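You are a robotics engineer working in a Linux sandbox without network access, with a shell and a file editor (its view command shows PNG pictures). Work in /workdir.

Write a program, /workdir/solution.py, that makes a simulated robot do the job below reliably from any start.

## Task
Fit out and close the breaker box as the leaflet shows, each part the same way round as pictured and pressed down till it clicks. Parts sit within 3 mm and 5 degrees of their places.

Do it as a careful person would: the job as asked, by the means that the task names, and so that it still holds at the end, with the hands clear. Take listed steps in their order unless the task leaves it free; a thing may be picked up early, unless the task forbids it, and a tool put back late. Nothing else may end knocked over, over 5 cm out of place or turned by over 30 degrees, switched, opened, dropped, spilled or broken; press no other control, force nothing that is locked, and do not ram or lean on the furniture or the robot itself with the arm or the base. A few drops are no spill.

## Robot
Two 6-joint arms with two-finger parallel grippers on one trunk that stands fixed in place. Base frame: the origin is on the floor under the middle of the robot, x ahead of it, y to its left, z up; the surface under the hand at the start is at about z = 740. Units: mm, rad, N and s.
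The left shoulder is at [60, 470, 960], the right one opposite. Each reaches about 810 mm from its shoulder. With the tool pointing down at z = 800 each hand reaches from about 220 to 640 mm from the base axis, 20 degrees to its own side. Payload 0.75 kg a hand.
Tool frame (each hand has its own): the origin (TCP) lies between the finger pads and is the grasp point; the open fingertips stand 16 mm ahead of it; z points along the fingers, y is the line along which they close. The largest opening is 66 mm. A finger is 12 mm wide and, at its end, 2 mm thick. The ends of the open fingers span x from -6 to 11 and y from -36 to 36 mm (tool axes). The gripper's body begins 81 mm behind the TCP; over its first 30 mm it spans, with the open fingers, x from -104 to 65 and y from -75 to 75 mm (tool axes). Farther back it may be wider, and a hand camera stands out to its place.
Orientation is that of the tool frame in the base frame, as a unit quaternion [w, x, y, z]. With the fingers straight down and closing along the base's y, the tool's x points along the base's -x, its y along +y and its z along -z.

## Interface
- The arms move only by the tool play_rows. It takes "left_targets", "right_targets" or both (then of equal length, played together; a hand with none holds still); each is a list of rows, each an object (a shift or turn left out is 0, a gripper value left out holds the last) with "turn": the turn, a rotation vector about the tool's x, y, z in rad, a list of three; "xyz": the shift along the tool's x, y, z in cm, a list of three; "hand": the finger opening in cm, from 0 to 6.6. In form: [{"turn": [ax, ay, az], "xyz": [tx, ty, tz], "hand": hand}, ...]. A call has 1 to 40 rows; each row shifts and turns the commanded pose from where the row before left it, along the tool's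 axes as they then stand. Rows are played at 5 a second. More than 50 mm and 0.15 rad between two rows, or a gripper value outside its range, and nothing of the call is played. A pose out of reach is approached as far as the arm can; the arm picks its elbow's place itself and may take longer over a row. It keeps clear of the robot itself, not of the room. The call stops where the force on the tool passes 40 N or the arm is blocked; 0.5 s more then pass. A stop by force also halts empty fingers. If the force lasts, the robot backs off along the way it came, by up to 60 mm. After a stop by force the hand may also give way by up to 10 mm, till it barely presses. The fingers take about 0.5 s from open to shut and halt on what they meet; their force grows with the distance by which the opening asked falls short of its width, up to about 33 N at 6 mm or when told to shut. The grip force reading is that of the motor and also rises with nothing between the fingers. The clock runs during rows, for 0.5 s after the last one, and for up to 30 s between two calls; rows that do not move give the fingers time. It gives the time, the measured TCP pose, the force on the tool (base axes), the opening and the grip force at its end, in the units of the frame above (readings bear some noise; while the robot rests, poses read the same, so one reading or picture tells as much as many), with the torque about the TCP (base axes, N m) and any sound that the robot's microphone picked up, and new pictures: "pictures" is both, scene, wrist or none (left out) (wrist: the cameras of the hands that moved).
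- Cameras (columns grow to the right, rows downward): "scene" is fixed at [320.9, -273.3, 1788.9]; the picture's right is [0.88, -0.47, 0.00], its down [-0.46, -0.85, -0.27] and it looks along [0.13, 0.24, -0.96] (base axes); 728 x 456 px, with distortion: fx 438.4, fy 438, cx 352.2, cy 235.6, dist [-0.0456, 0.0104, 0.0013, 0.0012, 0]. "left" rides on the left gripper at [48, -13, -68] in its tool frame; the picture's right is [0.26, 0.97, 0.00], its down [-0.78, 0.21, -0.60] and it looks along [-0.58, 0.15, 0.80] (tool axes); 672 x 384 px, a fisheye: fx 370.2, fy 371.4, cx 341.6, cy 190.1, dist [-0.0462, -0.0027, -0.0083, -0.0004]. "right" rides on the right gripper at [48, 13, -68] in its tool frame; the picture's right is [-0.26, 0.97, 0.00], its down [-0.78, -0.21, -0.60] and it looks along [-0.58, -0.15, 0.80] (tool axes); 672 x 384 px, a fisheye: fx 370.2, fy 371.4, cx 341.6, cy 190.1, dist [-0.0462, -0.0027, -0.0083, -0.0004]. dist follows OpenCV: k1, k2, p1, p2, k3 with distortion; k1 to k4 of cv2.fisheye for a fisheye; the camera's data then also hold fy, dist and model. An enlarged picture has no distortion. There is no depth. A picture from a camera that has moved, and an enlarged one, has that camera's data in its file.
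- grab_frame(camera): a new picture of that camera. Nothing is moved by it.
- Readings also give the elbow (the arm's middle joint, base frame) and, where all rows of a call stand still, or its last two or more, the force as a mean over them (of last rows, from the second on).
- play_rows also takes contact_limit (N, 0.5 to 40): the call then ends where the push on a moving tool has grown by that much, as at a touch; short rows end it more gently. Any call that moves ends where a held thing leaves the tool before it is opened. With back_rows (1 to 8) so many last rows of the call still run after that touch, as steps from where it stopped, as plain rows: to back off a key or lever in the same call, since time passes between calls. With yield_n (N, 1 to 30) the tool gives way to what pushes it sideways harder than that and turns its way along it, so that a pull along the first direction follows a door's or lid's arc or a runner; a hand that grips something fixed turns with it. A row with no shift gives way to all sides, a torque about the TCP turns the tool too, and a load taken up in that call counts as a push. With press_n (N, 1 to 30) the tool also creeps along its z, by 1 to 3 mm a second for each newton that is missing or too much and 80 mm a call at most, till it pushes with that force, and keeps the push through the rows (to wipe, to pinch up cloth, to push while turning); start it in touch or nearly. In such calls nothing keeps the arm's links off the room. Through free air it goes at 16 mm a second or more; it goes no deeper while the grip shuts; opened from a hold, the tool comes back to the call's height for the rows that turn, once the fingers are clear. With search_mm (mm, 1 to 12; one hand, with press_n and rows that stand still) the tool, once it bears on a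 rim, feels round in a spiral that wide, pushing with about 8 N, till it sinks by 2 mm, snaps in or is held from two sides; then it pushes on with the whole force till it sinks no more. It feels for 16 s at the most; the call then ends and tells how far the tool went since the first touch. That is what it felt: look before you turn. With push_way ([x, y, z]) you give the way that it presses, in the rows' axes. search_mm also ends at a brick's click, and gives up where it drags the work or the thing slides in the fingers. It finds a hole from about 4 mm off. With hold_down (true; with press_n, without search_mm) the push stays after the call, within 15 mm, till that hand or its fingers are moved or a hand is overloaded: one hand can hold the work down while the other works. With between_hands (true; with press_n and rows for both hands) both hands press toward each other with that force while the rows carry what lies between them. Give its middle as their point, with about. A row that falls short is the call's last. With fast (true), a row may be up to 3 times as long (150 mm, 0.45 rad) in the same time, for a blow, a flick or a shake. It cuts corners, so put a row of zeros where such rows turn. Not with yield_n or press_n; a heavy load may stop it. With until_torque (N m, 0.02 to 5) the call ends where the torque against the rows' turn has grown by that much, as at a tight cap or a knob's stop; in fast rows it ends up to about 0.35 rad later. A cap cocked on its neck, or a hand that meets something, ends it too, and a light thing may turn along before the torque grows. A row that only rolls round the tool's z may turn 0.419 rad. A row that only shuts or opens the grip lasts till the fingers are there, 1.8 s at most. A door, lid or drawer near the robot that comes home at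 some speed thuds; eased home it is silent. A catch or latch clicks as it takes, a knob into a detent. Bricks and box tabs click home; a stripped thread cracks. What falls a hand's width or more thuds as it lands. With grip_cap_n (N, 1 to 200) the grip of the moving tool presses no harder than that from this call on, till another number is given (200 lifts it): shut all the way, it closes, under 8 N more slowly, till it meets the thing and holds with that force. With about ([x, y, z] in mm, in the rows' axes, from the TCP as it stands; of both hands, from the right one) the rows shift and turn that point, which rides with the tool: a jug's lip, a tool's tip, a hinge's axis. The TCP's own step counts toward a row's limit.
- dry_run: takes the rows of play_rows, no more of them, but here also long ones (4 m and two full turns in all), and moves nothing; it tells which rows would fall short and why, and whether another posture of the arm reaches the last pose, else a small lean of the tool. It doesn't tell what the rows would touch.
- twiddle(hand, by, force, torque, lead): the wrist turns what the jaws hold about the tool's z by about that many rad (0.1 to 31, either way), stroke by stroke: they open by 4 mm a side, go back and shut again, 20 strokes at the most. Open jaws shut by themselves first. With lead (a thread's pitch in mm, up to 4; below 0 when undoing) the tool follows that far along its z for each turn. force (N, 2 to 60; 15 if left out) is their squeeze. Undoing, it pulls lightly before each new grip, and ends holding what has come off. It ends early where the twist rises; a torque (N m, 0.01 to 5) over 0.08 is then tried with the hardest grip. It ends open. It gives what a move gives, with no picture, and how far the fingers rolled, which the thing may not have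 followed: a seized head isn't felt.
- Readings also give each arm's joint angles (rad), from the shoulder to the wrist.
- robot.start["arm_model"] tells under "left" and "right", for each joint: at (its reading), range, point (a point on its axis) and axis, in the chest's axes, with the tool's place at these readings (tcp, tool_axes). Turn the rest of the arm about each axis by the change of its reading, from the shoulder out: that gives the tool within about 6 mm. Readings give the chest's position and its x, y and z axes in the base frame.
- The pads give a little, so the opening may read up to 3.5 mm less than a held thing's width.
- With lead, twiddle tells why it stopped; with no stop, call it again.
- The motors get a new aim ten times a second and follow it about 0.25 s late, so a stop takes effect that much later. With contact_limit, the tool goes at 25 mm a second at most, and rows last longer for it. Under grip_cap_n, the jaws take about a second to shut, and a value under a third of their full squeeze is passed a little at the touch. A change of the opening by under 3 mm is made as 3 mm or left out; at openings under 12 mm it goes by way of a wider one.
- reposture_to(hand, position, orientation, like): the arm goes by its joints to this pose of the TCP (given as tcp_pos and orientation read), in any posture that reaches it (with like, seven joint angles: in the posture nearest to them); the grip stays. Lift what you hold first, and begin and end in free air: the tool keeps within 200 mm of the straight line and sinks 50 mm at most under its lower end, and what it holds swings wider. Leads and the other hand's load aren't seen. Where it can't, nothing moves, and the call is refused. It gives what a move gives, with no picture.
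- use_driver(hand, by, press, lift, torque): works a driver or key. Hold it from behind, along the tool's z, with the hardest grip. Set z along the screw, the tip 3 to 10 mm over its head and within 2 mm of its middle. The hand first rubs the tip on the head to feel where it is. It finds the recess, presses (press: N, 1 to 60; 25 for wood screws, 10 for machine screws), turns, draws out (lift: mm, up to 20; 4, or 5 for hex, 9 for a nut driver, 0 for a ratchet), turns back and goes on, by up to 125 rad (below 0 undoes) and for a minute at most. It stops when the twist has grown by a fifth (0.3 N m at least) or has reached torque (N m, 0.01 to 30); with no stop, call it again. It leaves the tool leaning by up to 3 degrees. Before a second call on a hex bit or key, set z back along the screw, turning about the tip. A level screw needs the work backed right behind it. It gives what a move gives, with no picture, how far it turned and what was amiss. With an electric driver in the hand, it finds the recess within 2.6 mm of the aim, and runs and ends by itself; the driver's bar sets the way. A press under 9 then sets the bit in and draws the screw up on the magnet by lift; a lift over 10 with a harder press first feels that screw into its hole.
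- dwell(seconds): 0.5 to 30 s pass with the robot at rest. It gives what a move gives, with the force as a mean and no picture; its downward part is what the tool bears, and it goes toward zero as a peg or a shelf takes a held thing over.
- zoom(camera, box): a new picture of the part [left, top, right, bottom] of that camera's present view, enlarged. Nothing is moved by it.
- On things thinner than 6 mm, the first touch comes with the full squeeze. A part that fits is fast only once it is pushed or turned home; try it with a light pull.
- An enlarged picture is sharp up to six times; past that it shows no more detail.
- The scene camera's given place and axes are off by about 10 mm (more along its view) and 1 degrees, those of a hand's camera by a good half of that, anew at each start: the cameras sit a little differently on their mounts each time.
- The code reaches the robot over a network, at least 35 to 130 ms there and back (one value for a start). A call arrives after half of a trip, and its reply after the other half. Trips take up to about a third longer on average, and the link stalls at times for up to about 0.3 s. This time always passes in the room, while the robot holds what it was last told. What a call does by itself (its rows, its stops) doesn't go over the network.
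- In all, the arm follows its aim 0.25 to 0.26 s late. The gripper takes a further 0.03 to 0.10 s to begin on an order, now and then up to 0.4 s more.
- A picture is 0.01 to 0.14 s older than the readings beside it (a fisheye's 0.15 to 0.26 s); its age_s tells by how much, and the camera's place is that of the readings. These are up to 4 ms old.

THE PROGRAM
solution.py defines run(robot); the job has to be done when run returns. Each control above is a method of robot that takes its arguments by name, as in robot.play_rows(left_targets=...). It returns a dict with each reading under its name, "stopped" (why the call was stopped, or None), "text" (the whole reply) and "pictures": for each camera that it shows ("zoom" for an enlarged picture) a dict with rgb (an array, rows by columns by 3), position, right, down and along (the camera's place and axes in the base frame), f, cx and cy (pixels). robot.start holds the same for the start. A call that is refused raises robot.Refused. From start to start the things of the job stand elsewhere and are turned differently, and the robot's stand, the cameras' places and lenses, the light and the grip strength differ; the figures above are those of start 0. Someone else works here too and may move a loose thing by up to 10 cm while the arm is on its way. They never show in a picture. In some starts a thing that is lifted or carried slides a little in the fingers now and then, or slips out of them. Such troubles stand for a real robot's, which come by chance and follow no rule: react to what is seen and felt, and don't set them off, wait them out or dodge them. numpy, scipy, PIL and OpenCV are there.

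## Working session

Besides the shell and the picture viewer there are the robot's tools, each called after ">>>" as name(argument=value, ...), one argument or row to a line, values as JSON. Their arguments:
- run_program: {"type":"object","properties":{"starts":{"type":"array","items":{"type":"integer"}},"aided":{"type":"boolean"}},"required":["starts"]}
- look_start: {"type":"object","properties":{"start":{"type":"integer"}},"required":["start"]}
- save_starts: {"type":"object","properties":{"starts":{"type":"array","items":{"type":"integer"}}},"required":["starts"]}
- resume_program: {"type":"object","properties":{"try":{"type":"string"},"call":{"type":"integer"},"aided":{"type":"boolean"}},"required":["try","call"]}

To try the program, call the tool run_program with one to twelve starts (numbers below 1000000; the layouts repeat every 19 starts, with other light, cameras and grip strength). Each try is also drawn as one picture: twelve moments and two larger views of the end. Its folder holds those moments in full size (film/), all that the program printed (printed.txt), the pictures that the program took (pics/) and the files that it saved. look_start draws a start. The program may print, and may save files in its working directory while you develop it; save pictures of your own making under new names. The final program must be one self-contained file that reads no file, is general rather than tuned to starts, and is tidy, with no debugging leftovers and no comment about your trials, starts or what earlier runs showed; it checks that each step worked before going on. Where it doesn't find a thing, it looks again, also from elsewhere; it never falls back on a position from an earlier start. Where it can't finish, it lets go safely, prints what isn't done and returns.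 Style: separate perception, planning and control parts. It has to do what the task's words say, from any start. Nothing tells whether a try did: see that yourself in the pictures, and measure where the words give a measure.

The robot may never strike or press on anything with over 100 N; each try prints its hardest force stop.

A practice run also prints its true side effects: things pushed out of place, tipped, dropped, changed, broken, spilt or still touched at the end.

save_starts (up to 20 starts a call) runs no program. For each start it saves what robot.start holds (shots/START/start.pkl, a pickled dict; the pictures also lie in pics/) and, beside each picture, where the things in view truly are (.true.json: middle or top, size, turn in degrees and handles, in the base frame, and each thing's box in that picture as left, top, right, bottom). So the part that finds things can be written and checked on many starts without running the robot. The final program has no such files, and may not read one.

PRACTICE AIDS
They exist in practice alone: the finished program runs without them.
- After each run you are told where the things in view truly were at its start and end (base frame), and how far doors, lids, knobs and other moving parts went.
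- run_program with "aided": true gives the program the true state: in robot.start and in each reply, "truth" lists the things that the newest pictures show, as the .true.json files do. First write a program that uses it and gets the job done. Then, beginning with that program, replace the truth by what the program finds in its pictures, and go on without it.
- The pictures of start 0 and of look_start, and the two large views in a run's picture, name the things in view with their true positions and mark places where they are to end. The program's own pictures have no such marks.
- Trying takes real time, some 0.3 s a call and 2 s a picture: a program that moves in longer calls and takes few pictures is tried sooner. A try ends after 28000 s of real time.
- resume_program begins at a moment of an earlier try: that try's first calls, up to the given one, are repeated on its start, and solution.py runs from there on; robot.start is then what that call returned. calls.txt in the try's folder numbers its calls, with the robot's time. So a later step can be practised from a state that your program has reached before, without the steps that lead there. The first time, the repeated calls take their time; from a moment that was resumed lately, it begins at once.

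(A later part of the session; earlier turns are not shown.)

```bash
cd /workdir && cat src/i_skills.py src/j_job.py
```

```text
# ======================================================================================
# Control: handling things
# ======================================================================================

class Hands:
    """The skills of the two arms, of which one works at a time while the other rests."""

    def __init__(self, scene):
        self.scene, self.arms = scene, scene.arms

    def look(self, arm, base_doubt=1):
        arm.send([arm.aim])
        view = glance(self.scene, arm, base_doubt)
        if arm.load:
            if arm.opening < 3:
                raise Setback(f'the {arm.load.shape.name} slipped out')
            refit_held(self.scene, arm.load, view)
            trace('  carrying', arm.load, view)
        return view

    def travel(self, arm, goal, opening=None, lowest=30):
        up, down = Room(self.scene.relief()).route(arm, goal, arm.opening if opening is None else opening, lowest)
        if opening is not None and len(up) > 1:
            arm.swing(up[1:])
        arm.swing((up[1:] if opening is None else []) + down[:1] + down, opening)
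        with contextlib.suppress(arm.robot.Refused):
            arm.sync()
        trace('travel', arm.name, arm.miss(goal, TIP), 'reach', arm.model.solve(goal)[1])

    def rest(self, working=None):
        for arm in self.arms:
            if arm is not working and not arm.at_rest:
                self.travel(arm, arm.model.forward(arm.home), lowest=150)

    def hover(self, arm, tool, opening=None, least=0):
        """Brings the hand to a safe height over a pose, and returns that height."""
        self.rest(arm)
        height = max(least, Room(self.scene.relief()).headroom(tool, arm.opening if opening is None else opening, arm.load))
        goal = within_reach(arm, shifted(tool, height * Z), LONGEST_REACH + 4)
        shift, turn = apart(arm.tool, goal)
        if shift < 20 and turn < 12 * DEG:
            arm.glide(goal, opening=opening)
        else:
            self.travel(arm, goal, opening, 150 if arm.at_rest else 30)
        return height

    def look_round(self, arm, sights):
        """Views from the hand's camera; a sight is the fingertips' place, bearing, lean and roll, as for the left arm."""
        self.rest(arm)
        for point, bearing, lean, roll in sights:
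            tool = leaning_tool(np.multiply(point, (1, arm.side, 1)), bearing * arm.side, lean, roll * arm.side)
            arm.swing([arm.joints_for(within_reach(arm, tool, 570))])
            yield self.look(arm)

    def calibrate(self, arm):
        """Shows the board to the hand's camera from several sides."""
        sights = [((-20, 60, 190), -30, 0, 0), ((0, 20, 130), -45, 25, 60), ((0, 60, 120), -45, 20, -70),
                  ((-40, 250, 150), 0, 0, 0), ((-40, 120, 170), -20, 15, 30), ((0, 150, 150), -30, 25, -30)]
        if not any(len(arm.model.sightings) >= 4 for _ in self.look_round(arm, 2 * sights)):
            raise Setback(f"the {arm.name} hand's camera does not find the board")

    def search_for(self, shape):
        """Looks over the table with the hands' cameras for a part that the scene camera does not show."""
        sights = [((x, y, 210), 0, 0, 0) for x, y in ((80, 340), (80, 170), (60, 20), (-130, 60), (-130, 300))]
        known = len(self.scene.loose(shape))
        for arm in self.arms:
            for view in self.look_round(arm, sights):
                self.scene.discover(view)
                trace('  search', view, *self.scene.loose(shape))
                if len(self.scene.loose(shape)) > known:
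                    return

    def close_on(self, arm, tool, width):
        """Goes down to a grasp from above it and shuts the fingers."""
        arm.settle(shifted(tool, arm.miss(tool, TIP)[2] * Z), TIP, (1.5, 1.5, 5), 5)
        arm.glide(shifted(tool, 7 * Z), 5)
        arm.lower(tool, TIP, 0)
        if arm.miss(tool, TIP)[2] < 5:
            arm.settle(tool, TIP, (1.3, 1.3, 1.5), 5)
        trace('at grasp', arm.miss(tool, TIP), arm.force)
        if np.linalg.norm(arm.miss(tool, TIP)) > 4.5:
            raise Setback('the fingers were held up')
        opening, reached = arm.opening, arm.tool
        arm.grip(0)
        trace('gripped', width, arm.opening, arm.miss(tool, TIP))
        if not -3.5 < arm.opening - width < 2:
            failure = Empty if arm.opening < 1 else Setback
            arm.grip(opening)
            raise failure('the fingers did not take hold as planned')
        return reached

    def approach(self, part, transfer):
        """Goes to a lying part and looks at it from there.  Returns the hold to take it with."""
        scene, hold = self.scene, transfer.take(part.world)
        for _ in range(4):
            if np.isinf(hold.cost):
                break
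            arm, tool = hold.arm, part.world @ hold.grasp
            self.hover(arm, tool, transfer.room.opening(tool, hold.width), 30)
            view = self.look(arm)
            hands = [frame for a in self.arms for frame in a.fingers + a.links]
            if not (part.close_up and scene.relocate(part, [view, View(part.close_up, scene.camera, hands)])
                    or scene.relocate(part, [view])):
                trace('  absent', part, view)
                scene.dismiss(part)
                raise Setback(f'the {part.shape.name} is not where it was')
            part.local = part.shape.nearest(part.local, tool @ inv(hold.grasp))
            hold = transfer.take(part.world, hold)
            trace('  lying', part, view, hold.arm.name, hold.width, hold.cost)
            shift, turn = apart(tool, part.world @ hold.grasp)
            if hold.arm is arm and shift < 15 and turn < 25 * DEG and np.isfinite(hold.cost):
                return hold
        part.missed.append(hold.grasp)
        raise Setback(f'there is no hold on the {part.shape.name}')

    def pick(self, part, transfer):
        """Lifts a part.  Returns the hold as it has turned out."""
        arm, grasp, width, cost = self.approach(part, transfer)
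        tool = part.world @ grasp
        opening = transfer.room.opening(tool, width)
        if abs(opening - arm.opening) > 3 or apart(arm.tool, tool)[1] > 4 * DEG:
            self.hover(arm, tool, opening)
        part.missed.append(grasp)
        try:
            reached = self.close_on(arm, tool, width)
        except Empty:
            self.scene.dismiss(part)
            raise
        slack = difference(tool @ pose(TIP), reached @ pose(TIP)) * (1, 0, 1, 0, 1, 0)
        part.parent, part.local = arm.hand, pose(TIP) @ inv(nudged(grasp @ pose(TIP), slack))
        arm.load, part.close_up, part.gripped, part.missed = part, None, part.local, []
        self.lift(arm, part)
        before = part.local  # DEV
        self.look(arm)
        trace('  shift in hand', difference(inv(before) @ pose(TIP), inv(part.local) @ pose(TIP)) / np.r_[1, 1, 1, DEG, DEG, DEG])
        shift, turn = apart(grasp @ pose(TIP), inv(part.local) @ pose(TIP))
        return Hold(arm, grasp if shift < 3 and turn < 5 * DEG else inv(part.local), width, cost)

    def lift(self, arm, part):
        """Raises what the fingers have taken; a part that proves fast in the base is left there."""
        start = arm.tool
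        seats = [pose(place) for shape, place in LEAFLET if shape is part.shape
                 and np.linalg.norm(apply(self.scene.base.local, place + shape.middle) - part.middle) < 6]
        for height in (15, 30) if seats else (30,):
            arm.glide(shifted(start, height * Z), 6)
            trace('  lifted', height, arm.miss(start, TIP))
            if seats and arm.miss(start, TIP)[2] < 0.4 * height:
                arm.glide(start, 4)
                part.parent, part.local, part.fast = self.scene.base, seats[0], True
                self.let_go(arm, part)
                raise Setback(f'the {part.shape.name} is fast in its seat')

    def let_go(self, arm, part):
        """Opens the fingers round a part and lifts them clear."""
        arm.grip(Room(self.scene.relief(part)).opening(arm.tool, arm.opening + 1))
        if part.parent is arm.hand:
            part.attach(None)
        arm.load = None
        try:
            self.withdraw(arm)
        except Stopped:  # The robot may take the parting for a slip.
            self.withdraw(arm)

    def withdraw(self, arm):
        height = Room(self.scene.relief()).headroom(arm.tool, arm.opening, arm.load)
        arm.glide(within_reach(arm, shifted(arm.tool, height * Z), LONGEST_REACH + 4), 8)

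    def give_up(self, arm):
        """Lowers any load onto what is beneath it, lets go and takes the hand clear."""
        if arm.load:
            drop = Room(self.scene.relief()).gap_below(arm.tool, arm.opening, arm.load)
            with contextlib.suppress(Stopped):
                arm.glide(shifted(arm.tool, -max(drop, 0) * Z), 4)
            arm.load.attach(None)
        arm.load = None
        arm.grip(arm.opening + 12)
        self.withdraw(arm)

    def put_away(self, arm):
        """Puts down what a hand still holds, opens it and takes it clear."""
        part = arm.load
        if part and arm.opening < 3:
            self.scene.parts.remove(part)
            part = arm.load = None
        arm.relax()
        if not part:
            arm.grip(max(arm.opening + 4, 14))
        self.withdraw(arm)
        if part:
            self.look(arm)
            hold = Hold(arm, inv(part.local), arm.opening + 1, 0)
            self.set_down(arm, Room(self.scene.relief()).nearest_place(part, hold))

    def line_up(self, arm, place, offset, within):
        """Holds the load at an offset from a place (a frame), as seen by the hand's camera."""
        for _ in range(3):
            goal = shifted(place.world, offset) @ inv(arm.load.local)
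            arm.settle(goal, arm.load.local[:3, 3], np.maximum(within, (2, 2, 3)), 4)
            self.look(arm)
            before, goal = goal, shifted(place.world, offset) @ inv(arm.load.local)
            if apart(before, goal)[0] < 3:
                break
        if not np.isfinite(posture_costs(arm, place.world @ inv(arm.load.local), 0.3)):
            raise Setback(f'the {arm.load.shape.name} has turned in the fingers')
        arm.settle(goal, arm.load.local[:3, 3], within, 8)
        trace('lined up', arm.miss(goal, arm.load.local[:3, 3]))

    def set_down(self, arm, place):
        part = arm.load
        height = self.hover(arm, place @ inv(part.local))
        self.line_up(arm, Frame(place), height * Z, (0.6, 0.6, 3) if part.shape is BUSBAR else (2, 2, 4))
        goal, point = place @ inv(part.local), apply(part.local, part.shape.middle)
        if part.shape is BUSBAR:
            arm.work_in(goal, point)
        else:
            arm.lower(goal, point, 1.5)
        arm.relax()
        self.let_go(arm, part)
        part.local = shifted(place, (part.middle - apply(place, part.shape.middle)) * (1, 1, 0))

    def seems_seated(self, arm, seat):
        self.look(arm)
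        middle = pose(arm.load.shape.middle)
        error = difference(seat.world @ middle, arm.load.world @ middle)
        trace('  seated?', error / np.r_[1, 1, 1, DEG, DEG, DEG])
        return (abs(error) < (1.3, 1.8, 3, 6 * DEG, 4 * DEG, 4 * DEG)).all()

    def insert(self, arm, seat):
        """Presses the load into its seat (a frame in the base) and lets go.  Returns False, still holding it, if it cannot."""
        part, shape, clicks, pops = arm.load, arm.load.shape, arm.clicks, len(arm.pops)
        lead = np.array(LEAD_INS.get(shape, MODULE_LEAD_IN))
        aside = lead * (1, 1, 0)
        height = self.hover(arm, shifted(seat.world, aside) @ inv(part.local))
        if height > lead[2] + 10 and aside.any() or height > lead[2] + 20:
            self.line_up(arm, seat, aside + height * Z, (1.5, 1.5, 5))
        for bias in ROW_BIASES if aside.any() else BIASES:
            arm.glide(shifted(seat.world, lead + 3 * Z) @ inv(part.local), 8)
            self.line_up(arm, seat, lead[2] * Z + 0.25 * aside + bias, (0.8, 0.8, 2.5))
            goal, point = shifted(seat.world, bias) @ inv(part.local), part.local[:3, 3]
            if went_in := arm.work_in(goal, point):
                arm.press(goal, point, FIRST_PUSHES.get(shape, 30) + 4 * min(part.refusals, 2), clicks)
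            refused = arm.clicks == clicks and len(arm.pops) == pops
            part.refusals += went_in and refused
            if not refused or went_in and (shape is COVER or part.refusals > 2 and self.seems_seated(arm, seat)):
                part.parent, part.local = seat.parent, seat.local
                self.let_go(arm, part)
                return True
            arm.relax()
            arm.glide(shifted(arm.tool, (lead[2] + 3 - arm.miss(goal, point)[2]) * Z), 5)
            self.scene.find_base()
            self.look(arm, 2)
            if went_in and shape is ENTRY:
                break
        return False

    def press_home(self, part, spot):
        """Presses on a spot of a seated part with the fingertips, where they can get at it."""
        arm, tool, _, cost = plan_touch(self.scene, apply(part.world, spot))
        if np.isfinite(cost):
            height, clicks = self.hover(arm, tool, 0), arm.clicks
            self.look(arm)
            arm.settle(shifted(tool, height * Z), TIP, (1, 1, 4), 6)
            arm.lower(tool, TIP, 7)
            arm.press(tool, TIP, 33, clicks)
            self.withdraw(arm)

    def nudge(self, transfer):
        """Pushes a part a little way with the fingertips, to where it is easier to take."""
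        arm, tool, stroke = plan_nudge(self.scene, transfer)
        height = self.hover(arm, tool, 0)
        self.look(arm)
        arm.settle(shifted(tool, height * Z), TIP, (2, 2, 5), 4)
        arm.glide(shifted(tool, 7 * Z), 5)
        arm.lower(tool, TIP, 0)
        arm.glide(shifted(tool, stroke), 3)
        arm.glide(shifted(tool, stroke - 8 * unit(stroke)), 4)
        self.withdraw(arm)

    def drag_base(self, station):
        """Takes the base by its front and slides it to a station; on the way out, the front is raised over the rim."""
        scene, base = self.scene, self.scene.base
        handle = next((p for p in scene.parts if p.shape is COVER and p.parent is base), base)
        arm, grasp, width, cost = plan_base_hold(scene, handle, station)
        if np.isinf(cost):
            raise Setback('there is no hold on the base')
        self.hover(arm, handle.world @ grasp, width + 14, 40)
        self.look(arm)
        self.close_on(arm, handle.world @ grasp, width)
        grasp = inv(base.local) @ handle.world @ grasp
        grasp = shifted(grasp, arm.miss(base.local @ grasp, TIP) * (0, 1, 1))
        goal = shifted(station, 1.5 * X)
        way = [tipped(base.local, 7), tipped(goal, 7)] if goal[0, 3] < base.local[0, 3] - 9 else [tipped(goal, 2)]
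        try:
            arm.haul(np.array(way + [goal]) @ grasp)
        finally:
            base.local = shifted(station, arm.miss(station @ grasp, TIP) * X)
        arm.relax()
        arm.grip(width + 12)
        arm.glide(within_reach(arm, shifted(arm.tool, 60 * Z)), 8)
        view = self.look(arm, 3)
        trace('  dragged', base, view)


# ======================================================================================
# The job
# ======================================================================================

class Job:
    """Works through the leaflet, and picks up the thread again after a setback."""

    ATTEMPTS = 10

    def __init__(self, robot):
        self.robot, self.scene = robot, Scene(robot)
        self.hands = Hands(self.scene)
        self.open_lines = dict.fromkeys(LEAFLET)  # each with the station at which it is to be done
        self.handled, self.tried = set(), set()

    def prepare(self):
        scene, arms = self.scene, [Arm(self.robot, name) for name in ('left', 'right')]
        for arm in arms:
            arm.stand_aside()
        if not any(scene.find_board() > 0.2 for _ in range(3)):
            raise Setback('the board is not to be seen')
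        for arm in arms:
            arm.anchor(scene.robot_pose)
        scene.arms += arms
        scene.survey()
        for arm in arms:
            self.persist(self.hands.calibrate, arm)
        self.open_lines = plan_stations(scene)

    def carry(self, transfer, hold=None):
        """Takes a part, by way of other places if need be, till a hand holds it fit for a goal."""
        part = transfer.part
        self.handled.add(part)
        if not hold and (np.isinf(transfer.cost) or len(part.missed) > 2):
            part.missed = []
            self.hands.nudge(transfer)
            raise Setback(f'the {part.shape.name} had to be pushed free')
        for _ in range(6):
            hold = hold or self.hands.pick(part, transfer)
            place, final = transfer.put(hold)
            trace('put', final, place[:3, 3], place[2, :3])
            if final:
                return hold.arm, place
            self.hands.set_down(hold.arm, place)
            hold = None
        raise Setback(f'the {part.shape.name} cannot be turned the right way')

    def move_base(self, station):
        scene = self.scene
        for _ in range(3):
            scene.find_base()
            shift, turn = apart(scene.base.local, station)
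            if shift < 2.5 and turn < 0.9 * DEG if station is STATIONS[0] else shift < 9 and turn < 4 * DEG:
                return
            for _ in scene.loose():
                if not (transfer := plan_clearing(scene, station, self.open_lines)):
                    break
                self.hands.set_down(*self.carry(transfer))
            self.hands.drag_base(station)
        raise Setback('the base does not go where it should')

    def get_ready(self, line):
        """Checks what lies where and brings the base within reach.  Returns the transfer for the line."""
        scene, shape = self.scene, line[0]
        if scene.strays(scene.overview()) or not scene.loose(shape):
            self.take_stock()
        if not scene.loose(shape) or scene.missing(shape) and shape in self.tried:
            self.hands.search_for(shape)
        if not scene.loose(shape):
            raise Setback(f'no {shape.name} is to be seen')
        self.move_base(self.open_lines[line])
        transfer = plan_fitting(scene, line, scene.base.local)
        if np.isinf(transfer.cost) and (station := plan_other_station(scene, line)) is not None:
            self.open_lines[line] = station
            self.move_base(station)
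            transfer = plan_fitting(scene, line, scene.base.local)
        return transfer

    def fit(self, transfer, place):
        part, shape, hold = transfer.part, transfer.shape, None
        self.tried.add(shape)
        if abs(part.local[2, 2]) < 0.7 and not part.refusals:
            part.local = min(part.local @ shape.twins, key=lambda placed: transfer.take(placed).cost)
        for _ in range(2):
            arm, goal = self.carry(transfer, hold)
            refusals = part.refusals
            if self.hands.insert(arm, Frame(shape.nearest(pose(place), goal), self.scene.base)):
                return
            if shape is not ENTRY or part.refusals == refusals:
                break
            # A cable entry looks the same upside down, and only the missing click gives that away.
            part.local = part.gripped = part.local @ shape.twins[1]
            hold = Hold(arm, inv(part.local), arm.opening + 1, 0)
        part.missed.append(inv(part.local))
        raise Setback(f'the {shape.name} does not go home')

    def secure(self, part):
        """Presses on a part, and on any that has popped out, till all have clicked."""
        arms, fitted = self.scene.arms, self.scene.fitted()
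        pops = [at for arm in arms for at in arm.pops]
        suspects = [part] + sorted(fitted if pops else [], key=lambda p: np.linalg.norm(pops - p.middle, axis=1).min())[:4]
        touches = [(p, spot) for p in suspects + [part] * bool(pops) for spot in PRESS_SPOTS.get(p.shape, MODULE_SPOTS)]
        while sum(arm.clicks for arm in arms) < len(fitted):
            if touches:
                self.hands.press_home(*touches.pop(0))
            elif part.fast:
                arms[0].clicks += 1
            else:
                part.attach(None)
                part.local = min(part.local @ part.shape.twins, key=lambda placed: placed[2, 2])
                self.handled.add(part)
                raise Setback(f'the {part.shape.name} does not click')
        for arm in arms:
            arm.pops = []

    def do_line(self, line):
        place = line[1]
        while not (seated := [p for p in self.scene.fitted() if np.linalg.norm(p.local[:3, 3] - place) < 5]):
            self.fit(self.get_ready(line), place)
        self.secure(seated[0])

    def free_hands(self):
        for arm in self.scene.arms:
            for _ in range(2):
                with contextlib.suppress(Setback, self.robot.Refused):
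                    if not arm.at_rest:
                        self.hands.put_away(arm)
                    break
            else:
                trace('SETBACK giving up the load')
                self.hands.give_up(arm)

    def take_stock(self):
        self.free_hands()
        self.hands.rest()
        self.scene.find_base()
        self.scene.survey(self.handled)
        self.handled = set()

    def persist(self, step, *arguments):
        for attempt in range(self.ATTEMPTS):
            try:
                if attempt:
                    self.take_stock()
                return step(*arguments)
            except (Setback, self.robot.Refused) as setback:
                print('Setback:', setback)
                trace('SETBACK', setback)
        raise Setback('too many setbacks')

    def work(self):
        for line in list(self.open_lines):
            trace('=====', self, line[0].name)
            self.persist(self.do_line, line)
            del self.open_lines[line]

    def tidy_up(self):
        """Puts the base back into its nest and takes the hands clear.  Returns whether it could."""
        trace('=====', self, 'nest')
        try:
            if self.open_lines:
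                self.persist(self.free_hands)
            self.persist(self.move_base, STATIONS[0])
            self.persist(self.hands.rest)
            return True
        except Setback:
            with contextlib.suppress(Setback, self.robot.Refused):
                self.free_hands()
                self.hands.rest()
            return False


def run(robot):
    job = Job(robot)
    try:
        job.prepare()
        job.work()
    except (Setback, robot.Refused) as setback:
        print(f'Giving up: {setback}.')
    undone = [f'fitting the {shape.name}' for shape, _ in job.open_lines] + ['tidying up'] * (not job.tidy_up())
    print('Not done: ' + ', '.join(undone) if undone else 'The breaker box is fitted out and closed.')
```

```bash
cd /workdir && grep -E "=====|SETBACK" runs/025_start73/log.txt | cut -c1-200; cat lg.sh; cat dev.py
```

```text
60 ===== t=80 real=102 cpu=19 mem=258 cable entry
123 ===== t=171 real=187 cpu=25 mem=258 cable entry
316 SETBACK the cable entry does not click
419 SETBACK the cable entry is not where it was
467 SETBACK the cable entry is not where it was
528 SETBACK the fingers did not take hold as planned
592 SETBACK the fingers were held up
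619 SETBACK the fingers were held up
646 SETBACK the fingers were held up
672 SETBACK the fingers were held up
699 SETBACK the fingers were held up
726 SETBACK the fingers were held up
726 ===== t=982 real=1140 cpu=76 mem=258 nest
737 SETBACK the fingers were held up
762 SETBACK the fingers were held up
789 SETBACK the fingers were held up
820 SETBACK the fingers were held up
850 SETBACK the fingers were held up
876 SETBACK the fingers were held up
907 SETBACK the fingers were held up
937 SETBACK the fingers were held up
968 SETBACK the fingers were held up
998 SETBACK the fingers were held up
#!/bin/sh
# lg.sh run from to [grep -v pattern]
awk -v a=$2 -v b=$3 '{n=($1=="!!")?$2:$1} n+0>=a && n+0<=b' runs/$1/log.txt | grep -vE "${4:-XXXX}|stops so far" | sed -E 's/ +/ /g; s/\[ /[/g; s/ \]/]/g; s/\.([] ])/\1/g' | cut -c1-150
# development harness: logs calls, keeps pictures
import pickle, time, os, sys, copyreg, traceback, resource
np.set_printoptions(precision=1,suppress=True,linewidth=200,legacy='1.25')
LOG=open('log.txt','w'); DEV={}; TIMES={}; T0=time.time()
def log(*a): print(*a,file=LOG,flush=True)
class Spy:
    KNOWN=('tcp_pos','orientation','contact_force','mean force','moment','gripper_width','grasp_force','joint angles','elbow','chest','joints allow','stops so far')
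    def __init__(s,robot): s.r=robot; s.start=robot.start; s.Refused=robot.Refused; s.n=0; s.truth=robot.start.get('truth'); s.last=robot.start; s.b=s.truth and [np.array(t['centre'])-((0,0,0) if 'board' in t['name'] else (55,0,19)) for t in s.truth if 'breaker box' in t['name']][0]
    def __getstate__(s): return dict(n=s.n,truth=s.truth,b=s.b)
    def __setstate__(s,d): s.__dict__.update(d)
    def __getattr__(s,k):
        if k.startswith('_') or k=='r': raise AttributeError(k)
        def f(**kw):
            t=time.time(); r=getattr(s.r,k)(**kw); s.n+=1; TIMES[k]=TIMES.get(k,0)+np.array([1,time.time()-t])
            if r.get('truth'): s.truth=r['truth']
            if k not in('zoom','grab_frame'):
                s.last=r; odd=[l for l in r['text'].split('\n')[1:] if not any(w in l.split(':')[0] for w in s.KNOWN)]
                if odd or r['stopped']: log('   !!',s.n,odd,r['stopped'])
            if os.path.exists('STOP') or os.path.exists('/workdir/STOP'): raise SystemError('stopped by hand')
            return r
        return f
def overlay(view,bodies,traced=None,spacing=5,flip=True):
    im=view.rgb.copy(); o=view.outline(bodies,traced or bodies,spacing)
    if len(o):
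        for p in view.pixels(o.in_camera()): cv2.circle(im,(int(round(p[0]*16)),int(round(p[1]*16))),10,(255,0,255),-1,cv2.LINE_AA,4)
    return im[::-1,::-1] if flip else im
def shape_named(n): return [s for s in LARGEST_FIRST if s.name==n][0]
def picklable():
    import types; m=types.ModuleType(__name__); m.__dict__.update(globals()); sys.modules[__name__]=m; copyreg.pickle(Shape,lambda s:(shape_named,(s.name,)))
def fmt(a):
    R=DEV['robot']
    if isinstance(a,(float,np.floating)): return f'{a:.2f}'
    if isinstance(a,Part):
        s=f'<{a.shape.name[:7]} {a.middle.round(0)} t{np.arccos(np.clip(a.world[2,2],-1,1))/DEG:.0f}'; T=[t for t in R.truth or [] if a.shape.name.split()[0] in t['name']]
        if T:
            t=min(T,key=lambda t:np.linalg.norm(t['centre']-R.b-a.middle)); s+=f"/{t['tilt']:.0f} err {a.middle-t['centre']+R.b}"
            if t['tilt']<20: s+=' dy%.0f'%((np.arctan2(a.world[1,0],a.world[0,0])/DEG-t['yaw'])%180-90)
        return s+'>'
    if isinstance(a,View):
        sc=DEV['job'].scene; cv2.imwrite(f'v{R.n:04d}.jpg',overlay(a,sc.bodies())[...,::-1])
        pickle.dump(dict(cam=a.camera.world,tint=a.camera.tint,parts=[(p.shape.name,p.world,p.parent is not None) for p in sc.parts],arms=[(m.tool,m.opening,m.camera is a.camera) for m in sc.arms]),open(f's{R.n:04d}.pkl','wb')); return f'v{R.n}'
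    if isinstance(a,Job):
        pickle.dump(a,open(f'job{R.n}.pkl','wb')); return f"t={R.last['t']:.0f} real={time.time()-T0:.0f} cpu={time.process_time():.0f} mem={resource.getrusage(0).ru_maxrss//1024}"
    if isinstance(a,tuple): return ' '.join(map(fmt,a))
    return str(a)
def trace(*a):
    if not str(a[0]).startswith('lead'): log(DEV['robot'].n,*map(fmt,a))
RESUME=None
JL=open('joints.txt','w'); real_send=Arm.send
def send(s,aims,opening=None,still=0):
    q0,a0=s.q,s.aim
    try: real_send(s,aims,opening,still)
    finally: print(s.robot.n,s.side,sys._getframe(2).f_code.co_name,len(aims),still,int(s.load is not None),*['%.4f'%v for v in np.r_[q0,a0,s.aim,s.q,s.force]],file=JL,flush=True)
Arm.send=send
real_run=run; real_init=Job.__init__
def init(s,robot): DEV['job']=s; real_init(s,robot)
Job.__init__=init
def run(robot):
    picklable()
    try:
        if RESUME:
            job=DEV['job']=pickle.load(open('/workdir/runs/'+RESUME,'rb')); R=DEV['robot']=job.robot; R.r=robot; R.last=R.start=robot.start; R.Refused=robot.Refused
            job.work(); job.tidy_up()
        else:
            R=DEV['robot']=Spy(robot); real_run(R)
    except Exception: log(traceback.format_exc()); print('CRASH')
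    log('END',TIMES)
```

```bash
cd /workdir && cat src/h_arm.py src/f_scene.py
```

```text
# ======================================================================================
# Control: one arm
# ======================================================================================

class Setback(Exception):
    """A step did not go as planned."""


class Stopped(Setback):
    """A move was cut short."""


class Empty(Setback):
    """The fingers shut on nothing."""


class Arm:
    """Moves an arm by its joints, allowing for their friction and give."""

    GIVE = np.array([4.0, 3.0, 4.0, 20.0, 15.0, 30.0]) / 1000  # rad per N m
    FRICTION = np.array([[-2.4, -4, -7.3, -1, -3.5, -2], [2.2, 2.8, 6.5, 3.5, 2.5, 2.5]]) / 1000
    SAG = np.array([[0, -66, -29, -150, -80, 0], [0, -16, -30, -150, -70, 0]]) / 1000  # rad per m of lever
    JITTER = np.array([0.6, 2, 3.5, 1.5, 1.5, 4]) / 1000

    def __init__(self, robot, name):
        start = robot.start
        self.robot, self.name = robot, name
        self.side = 1 if name == 'left' else -1
        self.chain = Chain(start['arm_model'][name])
        w, x, y, z = start[name + '_orientation']
        tool = pose(start[name + '_tcp_pos'], Rotation.from_quat([x, y, z, w]).as_matrix())
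        self.shoulder = pose(start['chest position'] + self.chain.shoulder)
        self.model = Calibration(self.chain, self.shoulder, inv(tool) @ camera_pose(start['pictures'][name]))
        self.hand = Frame(pose())
        self.camera = Camera(self.model.mount, self.hand)
        self.fingers = [Frame(pose(), self.hand, finger_solids(side)) for side in (-1, 1)]
        self.links = [Frame(pose(), self.hand, gripper_solids())] + [
            Frame(pose(), None, [box(50, 50, (-60, 340), OTHER, traced=False)]) for _ in range(2)]
        self.learnt_lag, self.trim = np.zeros((2, 2, 6))
        self.correction = (np.zeros(6), np.zeros(6))
        self.clicks, self.pops, self.load = 0, [], None
        self.read(start)
        self.aim = self.home = self.q

    def stand_aside(self):
        """Takes the arm out of the scene camera's way, to the place where it rests from then on."""
        if self.side * self.robot.start['pictures']['scene']['position'][1] < 700:
            tool = leaning_tool([200, 700 * self.side, 1000], 50 * self.side, 0, 0)
        else:
            tool = leaning_tool([100, 220 * self.side, 1000], -80 * self.side, 0, 0)
        self.aim = self.home = self.chain.solve(inv(self.shoulder) @ tool)[0]
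        self.sync()

    def anchor(self, robot_pose):
        self.model = Calibration(self.chain, robot_pose @ self.shoulder, self.model.mount)
        self.place_frames()

    @property
    def tool(self):
        return self.hand.local

    @property
    def at_rest(self):
        return abs(self.q - self.home).max() < 0.1

    def local_error(self, q):
        """What the last picture showed beyond the calibration; it fades as the arm moves on."""
        where, step = self.correction
        return step * np.exp(-((q - where) ** 2).sum() / 0.2 ** 2)

    def place_frames(self):
        self.hand.local = nudged(self.model.forward(self.q), self.local_error(self.q))
        self.camera.local = self.model.mount
        for side, finger in zip((-1, 1), self.fingers):
            finger.local = pose(Y * side * self.opening / 2)
        _, points, axes = self.model.frames(self.q)
        for link, start, end in zip(self.links[1:], points[1:], points[2:]):
            along = unit(end - start)
            link.local = pose(start, np.c_[np.cross(axes[1], along), axes[1], along])

    def read(self, reply):
        self.q = np.array(reply[self.name + '_joint angles'])[Chain.USED]
        self.opening = reply[self.name + '_gripper_width']
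        self.force = np.array(reply.get(self.name + '_mean force', reply[self.name + '_contact_force']))
        self.place_frames()

    def heed(self, reply):
        """Takes in the reply to a move; the parts that click home are counted, less those that pop out again."""
        self.read(reply)
        sounds = str(reply.get('heard'))
        self.clicks += sounds.count('snap') - sounds.count('pop')
        self.pops += [apply(self.tool, TIP)] * sounds.count('pop')
        if reply['stopped'] or 'now the measured' in reply['text']:
            self.aim = self.q
            raise Stopped(f"the {self.name} arm was stopped: {reply['stopped']}")

    def joints_for(self, tool):
        q = self.model.solve(tool)[0]
        return self.model.solve(nudged(tool, -self.local_error(q)))[0]

    def jacobian(self, q, point):
        """Motion of a point of the tool (mm) and turn of the tool, for each joint's turn."""
        tool, points, axes = self.model.frames(q)
        return np.c_[np.cross(axes, apply(tool, point) - points), axes].T

    def lags(self, q):
        """How far the aim leads each joint that turns back (first row) or forth (second row)."""
        tool, points, axes = self.chain.frames(q)
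        levers = np.cross(points[3] + 60 * tool[:3, 2] - points, axes)[:, 2] / 1000
        return self.FRICTION + self.SAG * levers + self.learnt_lag + self.trim

    def sync(self):
        """Tells the robot the aim outright, since a sum of many rows drifts."""
        tool = self.shoulder @ self.chain.frames(self.aim)[0]
        orientation = np.roll(Rotation.from_matrix(tool[:3, :3]).as_quat(), 1)
        self.heed(self.robot.reposture_to(hand=self.name, position=tool[:3, 3].tolist(), orientation=orientation.tolist(),
                                          like=np.insert(self.aim, 2, 0).tolist()))

    def send(self, aims, opening=None, still=0):
        """Plays a list of joint aims, one to a row where they lie near enough together."""
        rows, last = [], self.chain.frames(self.aim)[0]
        for aim in aims:
            tool = self.chain.frames(aim)[0]
            shift, turn = apart(last, tool)
            count = int(max(shift / 48, turn / 0.145)) + 1
            way = [between(last, tool, i / count) for i in range(count + 1)]
            rows += [{'xyz': list(step[:3] / 10), 'turn': list(step[3:])} for step in map(difference, way, way[1:])]
            self.aim, last = aim, tool
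        rows += [{'xyz': [0, 0, 0]} for _ in range(still)]
        if opening is not None:
            rows[0]['hand'] = float(np.clip(opening, 0, 66)) / 10
        for first in range(0, len(rows), 40):
            self.heed(self.robot.play_rows(**{self.name + '_targets': rows[first:first + 40]}))

    def follow(self, path, opening=None, still=0, push=None):
        """Leads the joints through the path and tells which way each went last.

        A joint that is to stand still is aimed well within its friction.  push adds a force: (vector, point of the tool).
        """
        aims, last, heading = [], self.q, np.zeros(6)
        low, high = self.lags(self.q)
        margin = np.minimum((high - low) / 2, 0.009)
        idle = np.clip(self.aim - self.q, low + margin, high - margin)
        for q in path:
            moves = abs(q - last) > 0.0008
            heading, last = np.where(moves, np.sign(q - last), heading), np.where(moves, q, last)
            aims.append(q + np.select([heading < 0, heading > 0], list(self.lags(q)), idle))
            if push is not None:
                aims[-1] += self.GIVE * (push[0] @ self.jacobian(q, push[1])[:3]) / 1000
        self.send(aims, opening, still)
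        return np.array([heading < 0, heading > 0])

    def follow_freely(self, path, opening=None, still=0):
        """Follows a path in free air, and learns from where the joints come to rest."""
        before, way = self.q, np.array([[-1], [1]])
        went = self.follow(path, opening, still)
        excess, moved = np.clip(self.aim - self.q - self.lags(self.q), -0.006, 0.006), abs(self.q - before) > 0.002
        self.learnt_lag += 0.08 * went * moved * (excess + self.trim)
        self.trim = np.clip(np.where(moved, 0.3 * (self.trim + went * excess),
                                     self.trim + 0.7 * went * way * np.maximum(way * excess, 0)), -0.009, 0.009)

    def swing(self, waypoints, opening=None, pace=35):
        """Travels through joint waypoints in free air, easing in and out; pace is in mm a row."""
        path = []
        for a, b in zip([self.q] + list(waypoints), waypoints):
            count = int(max(abs(b - a) * [700, 700, 450, 300, 300, 280]) / pace * 1.3) + 1
            path += [a + (b - a) * (1 - np.cos(np.pi * (i + 1) / count)) / 2 for i in range(count)]
        self.trim *= 0
        self.follow(path, opening, still=1)

    def line(self, goal, pace):
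        shift, turn = apart(self.tool, goal)
        count = int(max(shift, 200 * turn) / pace) + 1
        return [self.joints_for(between(self.tool, goal, (i + 1) / count)) for i in range(count)]

    def glide(self, goal, pace=10, opening=None):
        self.trim *= 0
        self.follow(self.line(goal, pace), opening)

    def step_to(self, goal, point, within=(0.8, 0.8, 1.5)):
        """Joint angles that bring a point of the tool near its goal; a joint turns only if that is worth its jitter."""
        scale = np.r_[within, [0.018 * min(within)] * 3]
        error = np.r_[-self.miss(goal, point), rotvec(goal @ inv(self.tool))] / scale
        used = np.array(list(itertools.product((0, 1), repeat=6)))[:, None]
        slopes = used * self.jacobian(self.q, point) / scale[:, None]
        across = slopes.transpose(0, 2, 1)
        steps = np.linalg.solve(across @ slopes + np.eye(6) / 0.04 ** 2, across @ error[:, None])
        costs = (((slopes @ steps)[..., 0] - error) ** 2).sum(1) + ((slopes * self.JITTER) ** 2).sum((1, 2))
        return self.q + steps[costs.argmin(), :, 0]

    def miss(self, goal, point):
        return apply(self.tool, point) - apply(goal, point)

    def settle(self, goal, point, within=(0.8, 0.8, 1.5), tries=12):
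        """Corrects in free air till the point of the tool is where the goal has it."""
        for _ in range(tries):
            if (abs(self.miss(goal, point)) < within).all() and apart(self.tool, goal)[1] < 2 * DEG:
                break
            self.follow_freely([self.step_to(goal, point, np.minimum(within, (1, 1, 2)))])

    def lower(self, goal, point, beyond):
        """Goes down to a pose and a little beyond, in short steps, till something holds the tool up."""
        start = self.miss(goal, point)[2]
        for height in np.linspace(start, -beyond, int(max(start + beyond, 0) / 3) + 2)[1:]:
            if self.miss(goal, point)[2] > height + 1:
                self.follow([self.step_to(shifted(goal, height * Z), point)])
            trace('  lower', height, self.miss(goal, point), self.force)
            if self.miss(goal, point)[2] > height + 4.5:
                break

    def work_in(self, goal, point):
        """Lowers the load into a seat, circling under a light push where it catches.  Returns whether it went in."""
        self.lower(goal, point, 2)
        for radius, force in ((0, 6), (1.5, 6), (2.5, 7), (3.5, 8), (1.5, 10), (3, 11)):
            height = self.miss(goal, point)[2]
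            if height < (3.2 if radius else 2):
                break
            offsets = [radius * rot(Z * a)[0] for a in np.arange(9 if radius else 0) * np.pi / 4] + [0 * X]
            self.follow([self.joints_for(shifted(goal, o + (height - 1) * Z)) for o in offsets], push=(-force * Z, point))
            trace('  wiggle', radius, self.miss(goal, point), self.force, self.opening)
            if 4 < self.miss(goal, point)[2] < height - 2:
                self.lower(goal, point, 2)
        return self.miss(goal, point)[2] < 4

    def press(self, goal, point, hardest, clicks):
        """Presses down harder and harder till the count of clicks has passed the given one."""
        for force in np.linspace(10, hardest, round((hardest - 10) / 4) + 1):
            if self.clicks > clicks:
                break
            q = self.step_to(shifted(goal, self.miss(goal, point)[2] * Z), point)
            q[1] = max(q[1], self.q[1]) + 0.002
            try:
                self.follow([q], push=(-force * Z, point), still=1)
            except Stopped:
                break
            trace('  press', force, self.miss(goal, point), self.force, self.opening)
        self.relax()

    def haul(self, goals):
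        """Drags what the fingers hold through some poses, pushing as hard as that takes."""
        push = np.zeros(3)
        for goal in goals:
            for _ in range(6):
                try:
                    self.follow(self.line(goal, 4), push=(push, TIP))
                except Stopped:
                    push = np.zeros(3)
                trace('  haul', push, self.miss(goal, TIP), self.force, self.opening)
                if np.linalg.norm(self.miss(goal, TIP)) < 2:
                    break
                push = np.clip(push - np.clip(0.6 * self.miss(goal, TIP), -4, 4), -15, 15)

    def relax(self):
        self.send([self.q + self.lags(self.q).mean(0)])

    def grip(self, opening):
        self.send([self.aim], opening, still=3)



# ======================================================================================
# Perception: the whole scene
# ======================================================================================

class Scene:
    """What lies where, as far as the cameras have shown it."""

    AREA = np.array([[-230, -540], [310, 500]])

    def __init__(self, robot):
        self.robot, self.lens = robot, robot.start['pictures']['scene']
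        self.board = Frame(pose(), None, board_solids())
        self.base = Part(BASE, NEST)
        self.parts, self.arms, self.phantoms = [self.base], [], []
        self.camera = Camera(shifted(camera_pose(self.lens), [-520, 0, -748]), Frame(pose()))
        self.fixtures = Relief([self.board]).heights

    @property
    def robot_pose(self):
        return self.camera.world @ inv(camera_pose(self.lens))

    def loose(self, shape=None):
        return [p for p in self.parts if p.parent is None and (p.shape is shape if shape else p is not self.base)]

    def fitted(self):
        return [p for p in self.parts if p.parent is self.base]

    def bodies(self, without=None):
        things = [p for p in self.parts if without not in p.chain()]
        return [self.board] + things + [f for arm in self.arms for f in arm.fingers + arm.links]

    def relief(self, without=None):
        hands = {arm.hand for arm in self.arms} | {without}
        return Relief([p for p in self.parts if hands.isdisjoint(p.chain())], self.fixtures)

    def zoom(self, low, high):
        """A picture from the scene camera of a block of space; None if that lies outside its view."""
        lens, size = self.lens, np.array(self.lens['rgb'].shape[1::-1])
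        points = apply(inv(self.camera.world), list(itertools.product(*zip(low, high))))
        matrix = np.array([[lens['f'], 0, lens['cx']], [0, lens.get('fy', lens['f']), lens['cy']], [0, 0, 1]])
        pixels = cv2.projectPoints(points, 0 * X, 0 * X, matrix, np.array(lens.get('dist', np.zeros(5))))[0][:, 0]
        first, last = np.clip([pixels.min(0), pixels.max(0)], 0, size)
        if (last - first).min() < 8:
            return None
        extent = np.maximum(last - first, size / 6)
        first = np.clip((first + last - extent) / 2, 0, size - extent)
        return self.robot.zoom(camera='scene', box=[int(v) for v in (*first, *(first + extent))])['pictures']['zoom']

    def find_board(self):
        """Works out the scene camera's pose over the board."""
        origin, bodies = self.camera.parent, self.bodies()
        view = View(self.zoom((-260, -480, 0), (260, 480, 0)), self.camera)
        align(view, bodies, origin, spread((60, 60, 15), (1, 1, 2)))
        align(view, bodies, origin, spread(15, 1), 4)
        views = [View(self.zoom((-170, y - 150, 0), (170, y + 150, 0)), self.camera) for y in (-280, 0, 280)]
        refine(views, bodies, bodies, {origin: (origin.local, spread(15, 1.5))}, (12, 8, 8, 5, 3, 2, 2))
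        return agreement(views, bodies, [self.board])[0]

    def find_base(self):
        """Looks from above whether the base has slid, and where to."""
        base, bodies, rng = self.base, self.bodies(), np.random.default_rng(0)
        view = View(self.zoom(base.middle - (130, 170, 0), base.middle + (130, 170, 0)), self.camera)
        traced, before = [base] + self.fitted(), base.local
        results = [(0.2, before)]
        top = next((p for p in traced if p.shape is COVER), base)
        evidence, seeds = Evidence(view, self.bodies(base)), before[None]
        for size in (1, 0.4, 0.15, 0.06):
            steps = rng.normal(size=(1000, 3)) * (30, 30, 8 * DEG) * size
            poses = np.repeat(seeds, 1000 // len(seeds), 0) @ pose(steps * (X + Y), Rotation.from_rotvec(steps * Z).as_matrix())
            seeds = poses[np.argsort(-evidence.score(top.shape, poses @ inv(before) @ top.world, 1.5))[:10]]
        for base.local, tilt in ((before, 0.2), (seeds[0], 1)):
            leeway = base.leeway((4, 4, 1.5 * tilt), (tilt, tilt, 2))
            refine([view], bodies, traced, {base: (base.local, leeway)}, (12, 8, 8, 5, 3, 2))
            results.append((agreement([view], bodies, traced)[0] / (1 + tilt / 10), base.local))
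        base.local = max(results, key=lambda r: r[0])[1]
        trace('  base?', *[r[0] for r in results[1:]], (base.local - before)[:3, 3], base, view)
        shift, turn = apart(before, base.local)
        if shift < 1.8 and turn < 1.2 * DEG:
            base.local = before

    def mosaic(self):
        """The table from the scene camera as if that looked straight down, a millimetre to a pixel."""
        (x0, y0), (x1, y1) = self.AREA
        x, y, height = self.camera.world[:3, 3]
        camera = Camera(pose([x, y, height], np.array([Y, X, -Z]).T))
        camera.tint = self.camera.tint
        rgb = np.zeros((x1 - x0, y1 - y0, 3), np.uint8)
        for rows, columns in itertools.product(np.array_split(np.arange(x0, x1), 2), np.array_split(np.arange(y0, y1), 4)):
            tile = self.zoom((rows[0], columns[0], 0), (rows[-1], columns[-1], 0))
            if tile is not None:
                points = apply(inv(self.camera.world), rows[:, None, None] * X + columns[:, None] * Y)
                pixels = tile['f'] * points[..., :2] / points[..., 2:] + (tile['cx'], tile['cy'])
                rgb[np.ix_(rows - x0, columns - y0)] = sample(tile['rgb'], pixels)
        return View({'rgb': rgb, 'f': height, 'cx': y - y0, 'cy': x - x0}, camera)

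    def missing(self, shape):
        return sum(s is shape for s, _ in LEAFLET) + (shape is BASE) - sum(p.shape is shape for p in self.parts)

    def discover(self, view):
        """Looks in a view for the parts that are not accounted for."""
        for shape in 2 * LARGEST_FIRST:
            for material in dict.fromkeys((shape.mark, shape.material)):
                if self.missing(shape):
                    self.parts += self.look_for(shape, material, view, self.missing(shape))

    def look_for(self, shape, material, view, count):
        heights, evidence, finds = self.relief().without_ridges(), Evidence(view, self.bodies(), 2), {}
        ambiguous = any(self.missing(other) for other in LARGEST_FIRST if other is not shape and other.radius == shape.radius)
        guesses = [guess_poses(shape, material, evidence, heights, pixel)
                   for pixel in evidence.leads(shape, material, count + 3)] + guess_stands(shape, evidence)
        for score, seeds in sorted(guesses, key=lambda guess: -guess[0]):
            trace('lead', shape.name, seeds[0][:3, 3].round(), score)
            if score < 0.4 or sum(fit > 0.12 + 0.2 * score for fit in finds.values()) >= count:
                break
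            part = Part(shape, seeds[0])
            part.close_up = self.zoom(part.middle - shape.radius, part.middle + shape.radius * (X + Y))
            views = [View(part.close_up, self.camera)] if part.close_up else []
            views += [view] if view.camera.parent or not views else []
            fit, mark = locate(part, views, self.bodies(), heights, seeds)
            fit *= near_board(part.middle) * (mark > 0.3 or not ambiguous)
            fit *= 0.5 if apply(part.world, shape.corners)[:, 2].min() > 30 and abs(part.middle[1]) > 130 else 1
            misled = 0 if view.camera.parent else sum(np.linalg.norm(part.middle - at) < 20 for at in self.phantoms)
            part.local = max(part.local @ shape.twins, key=lambda placed: placed[2, 2])
            part.fit = fit  # DEV
            rivals = [other for other in finds if np.linalg.norm(other.middle - part.middle) < 0.6 * shape.radius]
            if fit > 0.17 and misled < 2 and all(fit / 2 ** misled > finds[other] for other in rivals):
                finds = {other: finds[other] for other in finds if other not in rivals} | {part: fit / 2 ** misled}
        return sorted(finds, key=finds.get, reverse=True)[:count]

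    def strays(self, view):
        """The lying parts that a view does not show where they were."""
        bodies = self.bodies()
        evidence, result = Evidence(view, bodies, 2), []
        for part in self.loose():
            cells = cv2.erode(np.uint8(evidence.owners == bodies.index(part)), disc(0.8)) > 0
            cells &= cv2.dilate(np.uint8(evidence.materials == OTHER), disc(6)) == 0
            wrong = (evidence.explained[cells] < 0.15).sum() / (cells.sum() + 6)
            trace('    stray?', part.shape.name, cells.sum(), wrong) if wrong > 0.2 else 0
            if wrong > (0.25 if part.shape is COVER else 0.45):
                result.append(part)
        return result

    def overview(self):
        return View(self.zoom((-200, -440, 0), (220, 420, 0)), self.camera)

    def confirm(self, part):
        """Fits a lying part to a new close-up.  Returns whether it may be there: one that is hidden may."""
        part.close_up = self.zoom(part.middle - part.shape.radius, part.middle + part.shape.radius * (X + Y))
        if part.close_up:
            view = View(part.close_up, self.camera)
            if Evidence(view, self.bodies(part)).support(part)[0] > 0.45:
                return self.relocate(part, [view])
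        part.close_up = None
        return True

    def dismiss(self, part):
        """Forgets a part that proved not to be there, and notes the place so as not to be misled again."""
        self.parts.remove(part)
        self.phantoms.append(part.middle)

    def relocate(self, part, views):
        before, others = part.local, self.bodies(part)
        fit = locate(part, views, others, self.relief(part).without_ridges(), np.array([before] * 5))[0]
        found = fit > 0.13 and agreement(views[:1], others + [part], [part], 4)[0] > 0.2
        part.local = part.shape.nearest(part.local, before) if found else before
        return found

    def survey(self, doubtful=()):
        """Finds the parts that are missing or have moved; the doubtful ones get a close look."""
        view = self.mosaic()
        for part in [p for p in self.loose() if p in doubtful] + [p for p in self.strays(view) if p not in doubtful]:
            if not self.confirm(part):
                self.parts.remove(part)
        self.discover(view)
        self.map_surroundings(view)
        trace('survey', view, *self.loose())
        return view  # DEV

    def map_surroundings(self, view):
        """Marks as tall whatever stands beside the board, what lies out of view, and the robot's stand."""
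        evidence, places = Evidence(view, self.bodies(), 2), Relief.places()
        foreign = (evidence.explained < 0.2) & (view.likeness(SHADE, evidence.grid) < 0.5)
        foreign &= np.maximum(view.likeness(YELLOW, evidence.grid), view.likeness(PINE, evidence.grid)) <= view.likeness(
            WHITE, evidence.grid) + 0.1
        x, y = np.moveaxis(view.on_plane(evidence.grid, 0)[..., :2], -1, 0)
        foreign &= (x > -190) & ((x > 175) | (abs(y) > 425))
        _, labels, stats, _ = cv2.connectedComponentsWithStats(cv2.morphologyEx(np.uint8(foreign), cv2.MORPH_OPEN, disc(2)))
        foreign = np.uint8((labels > 0) & (stats[labels, cv2.CC_STAT_AREA] > 400))
        foreign = sample(cv2.morphologyEx(foreign, cv2.MORPH_CLOSE, disc(10)), (places - self.AREA[0])[..., ::-1] / 2) > 0
        x = places[..., 0]
        foreign |= (x > -200) & ((places < self.AREA[0]) | (places > self.AREA[1])).any(-1)
        heights = np.where(foreign, 80 + 1.8 * np.maximum(x - 200, 0), -8)
        stand = apply(self.robot_pose, [210, 0, 845])
        heights[x < stand[0]] = stand[2]
        self.fixtures = Relief([self.board], np.float32(heights)).heights


def glance(scene, arm, base_doubt=1):
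    """A view from the hand's camera, by which the arm's model and the base's pose are corrected."""
    picture = scene.robot.zoom(camera=arm.name, box=[75, 0, 615, 200])['pictures']['zoom']
    view, model, base = View(picture, arm.camera, arm.links), arm.model, scene.base
    if len(model.mounts) < 3:
        information = refine([view], arm.fingers, arm.fingers, {arm.camera: (model.mount, 2 * model.covariance[12:, 12:])},
                             (5, 3, 2, 2) if model.mounts else (50, 30, 20, 12, 8, 5, 3, 2))
        model.add_mount(arm.camera.local, information)
        arm.place_frames()
    bodies, doubt = scene.bodies(), model.doubt(arm.q)
    traced = [scene.board, base] + [p for p in scene.fitted() if p.shape.material == WHITE]
    priors = {arm.hand: (arm.tool, 2 * doubt),
              base: (base.local, base_doubt ** 2 * base.leeway((0.8, 0.8, 0.15), (0.1, 0.15, 0.4)))}
    if np.trace(doubt[:3, :3]) + 150 ** 2 * np.trace(doubt[3:, 3:]) > 5 ** 2:
        align(view, bodies, arm.hand, doubt)
    information = refine([view], bodies, traced, priors, (12 * base_doubt, 12, 8, 5, 3, 2))
    fit, count = agreement([view], bodies, traced)
    trace('glance', arm.name, fit, count, (arm.tool - priors[arm.hand][0])[:3, 3], 'base', base.local[:3, 3], rotvec(base.local) / DEG)
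    if fit > 0.2 and count > 40:
        shared = information[:6, 6:] @ np.linalg.solve(information[6:, 6:] + np.linalg.inv(priors[base][1]), information[6:, :6])
        model.add_sighting(arm.q, arm.tool, information[:6, :6] - shared)
        arm.correction = (arm.q, difference(model.forward(arm.q), arm.camera.world @ inv(model.mount)))
    else:
        base.local = priors[base][0]
    arm.place_frames()
    return view


def refit_held(scene, part, view):
    """Finds how a part sits between the fingers, where it can slide and swing.  Returns how well it fits."""
    others, shape, results = scene.bodies(part), part.shape, []
    evidence, rng, seeds = Evidence(view, others, 5), np.random.default_rng(0), part.local[None]
    for size in (1, 0.5, 0.25, 0.12):
        steps = rng.normal(size=(600 // len(seeds), len(seeds), 3)) * (7, 25 * DEG, 7) * size
        swings = Rotation.from_rotvec((steps * Y).reshape(-1, 3)).as_matrix().reshape(*steps.shape, 3)
        poses = (pose(TIP + steps * (X + Z), swings) @ pose(-TIP) @ seeds).reshape(-1, 4, 4)
        seeds = poses[np.argsort(-evidence.score(shape, part.parent.world @ poses, 1.5))[:10]]
    for start, play in ((part.gripped, 0.6), (part.gripped, 3), (seeds[0], 1.5)):
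        carry, part.local = adjoint(inv(start) @ pose(TIP)), start
        leeway = carry @ spread((play, 0.4, play), (1, 2 + play, 1)) @ carry.T
        refine([view], others + [part], [part], {part: (start, leeway)}, (12, 8, 5, 3, 2) if play < 2 else (24, 16, 8, 5, 3, 2))
        slide = np.linalg.norm(apply(start, shape.middle) - apply(part.gripped, shape.middle))
        results.append((agreement([view], others + [part], [part])[0] / (1 + slide / 25 + apart(start, part.gripped)[1]), part.local))
    trace('  held', *[r[0] for r in results], *[apart(part.gripped, r[1])[0] for r in results])
    (fit, part.local), slipped = results[0], max(results[1:], key=lambda r: r[0])
    if slipped[0] > 1.25 * fit + 0.03:
        fit, part.local = slipped
        part.gripped = part.local
    return fit
```

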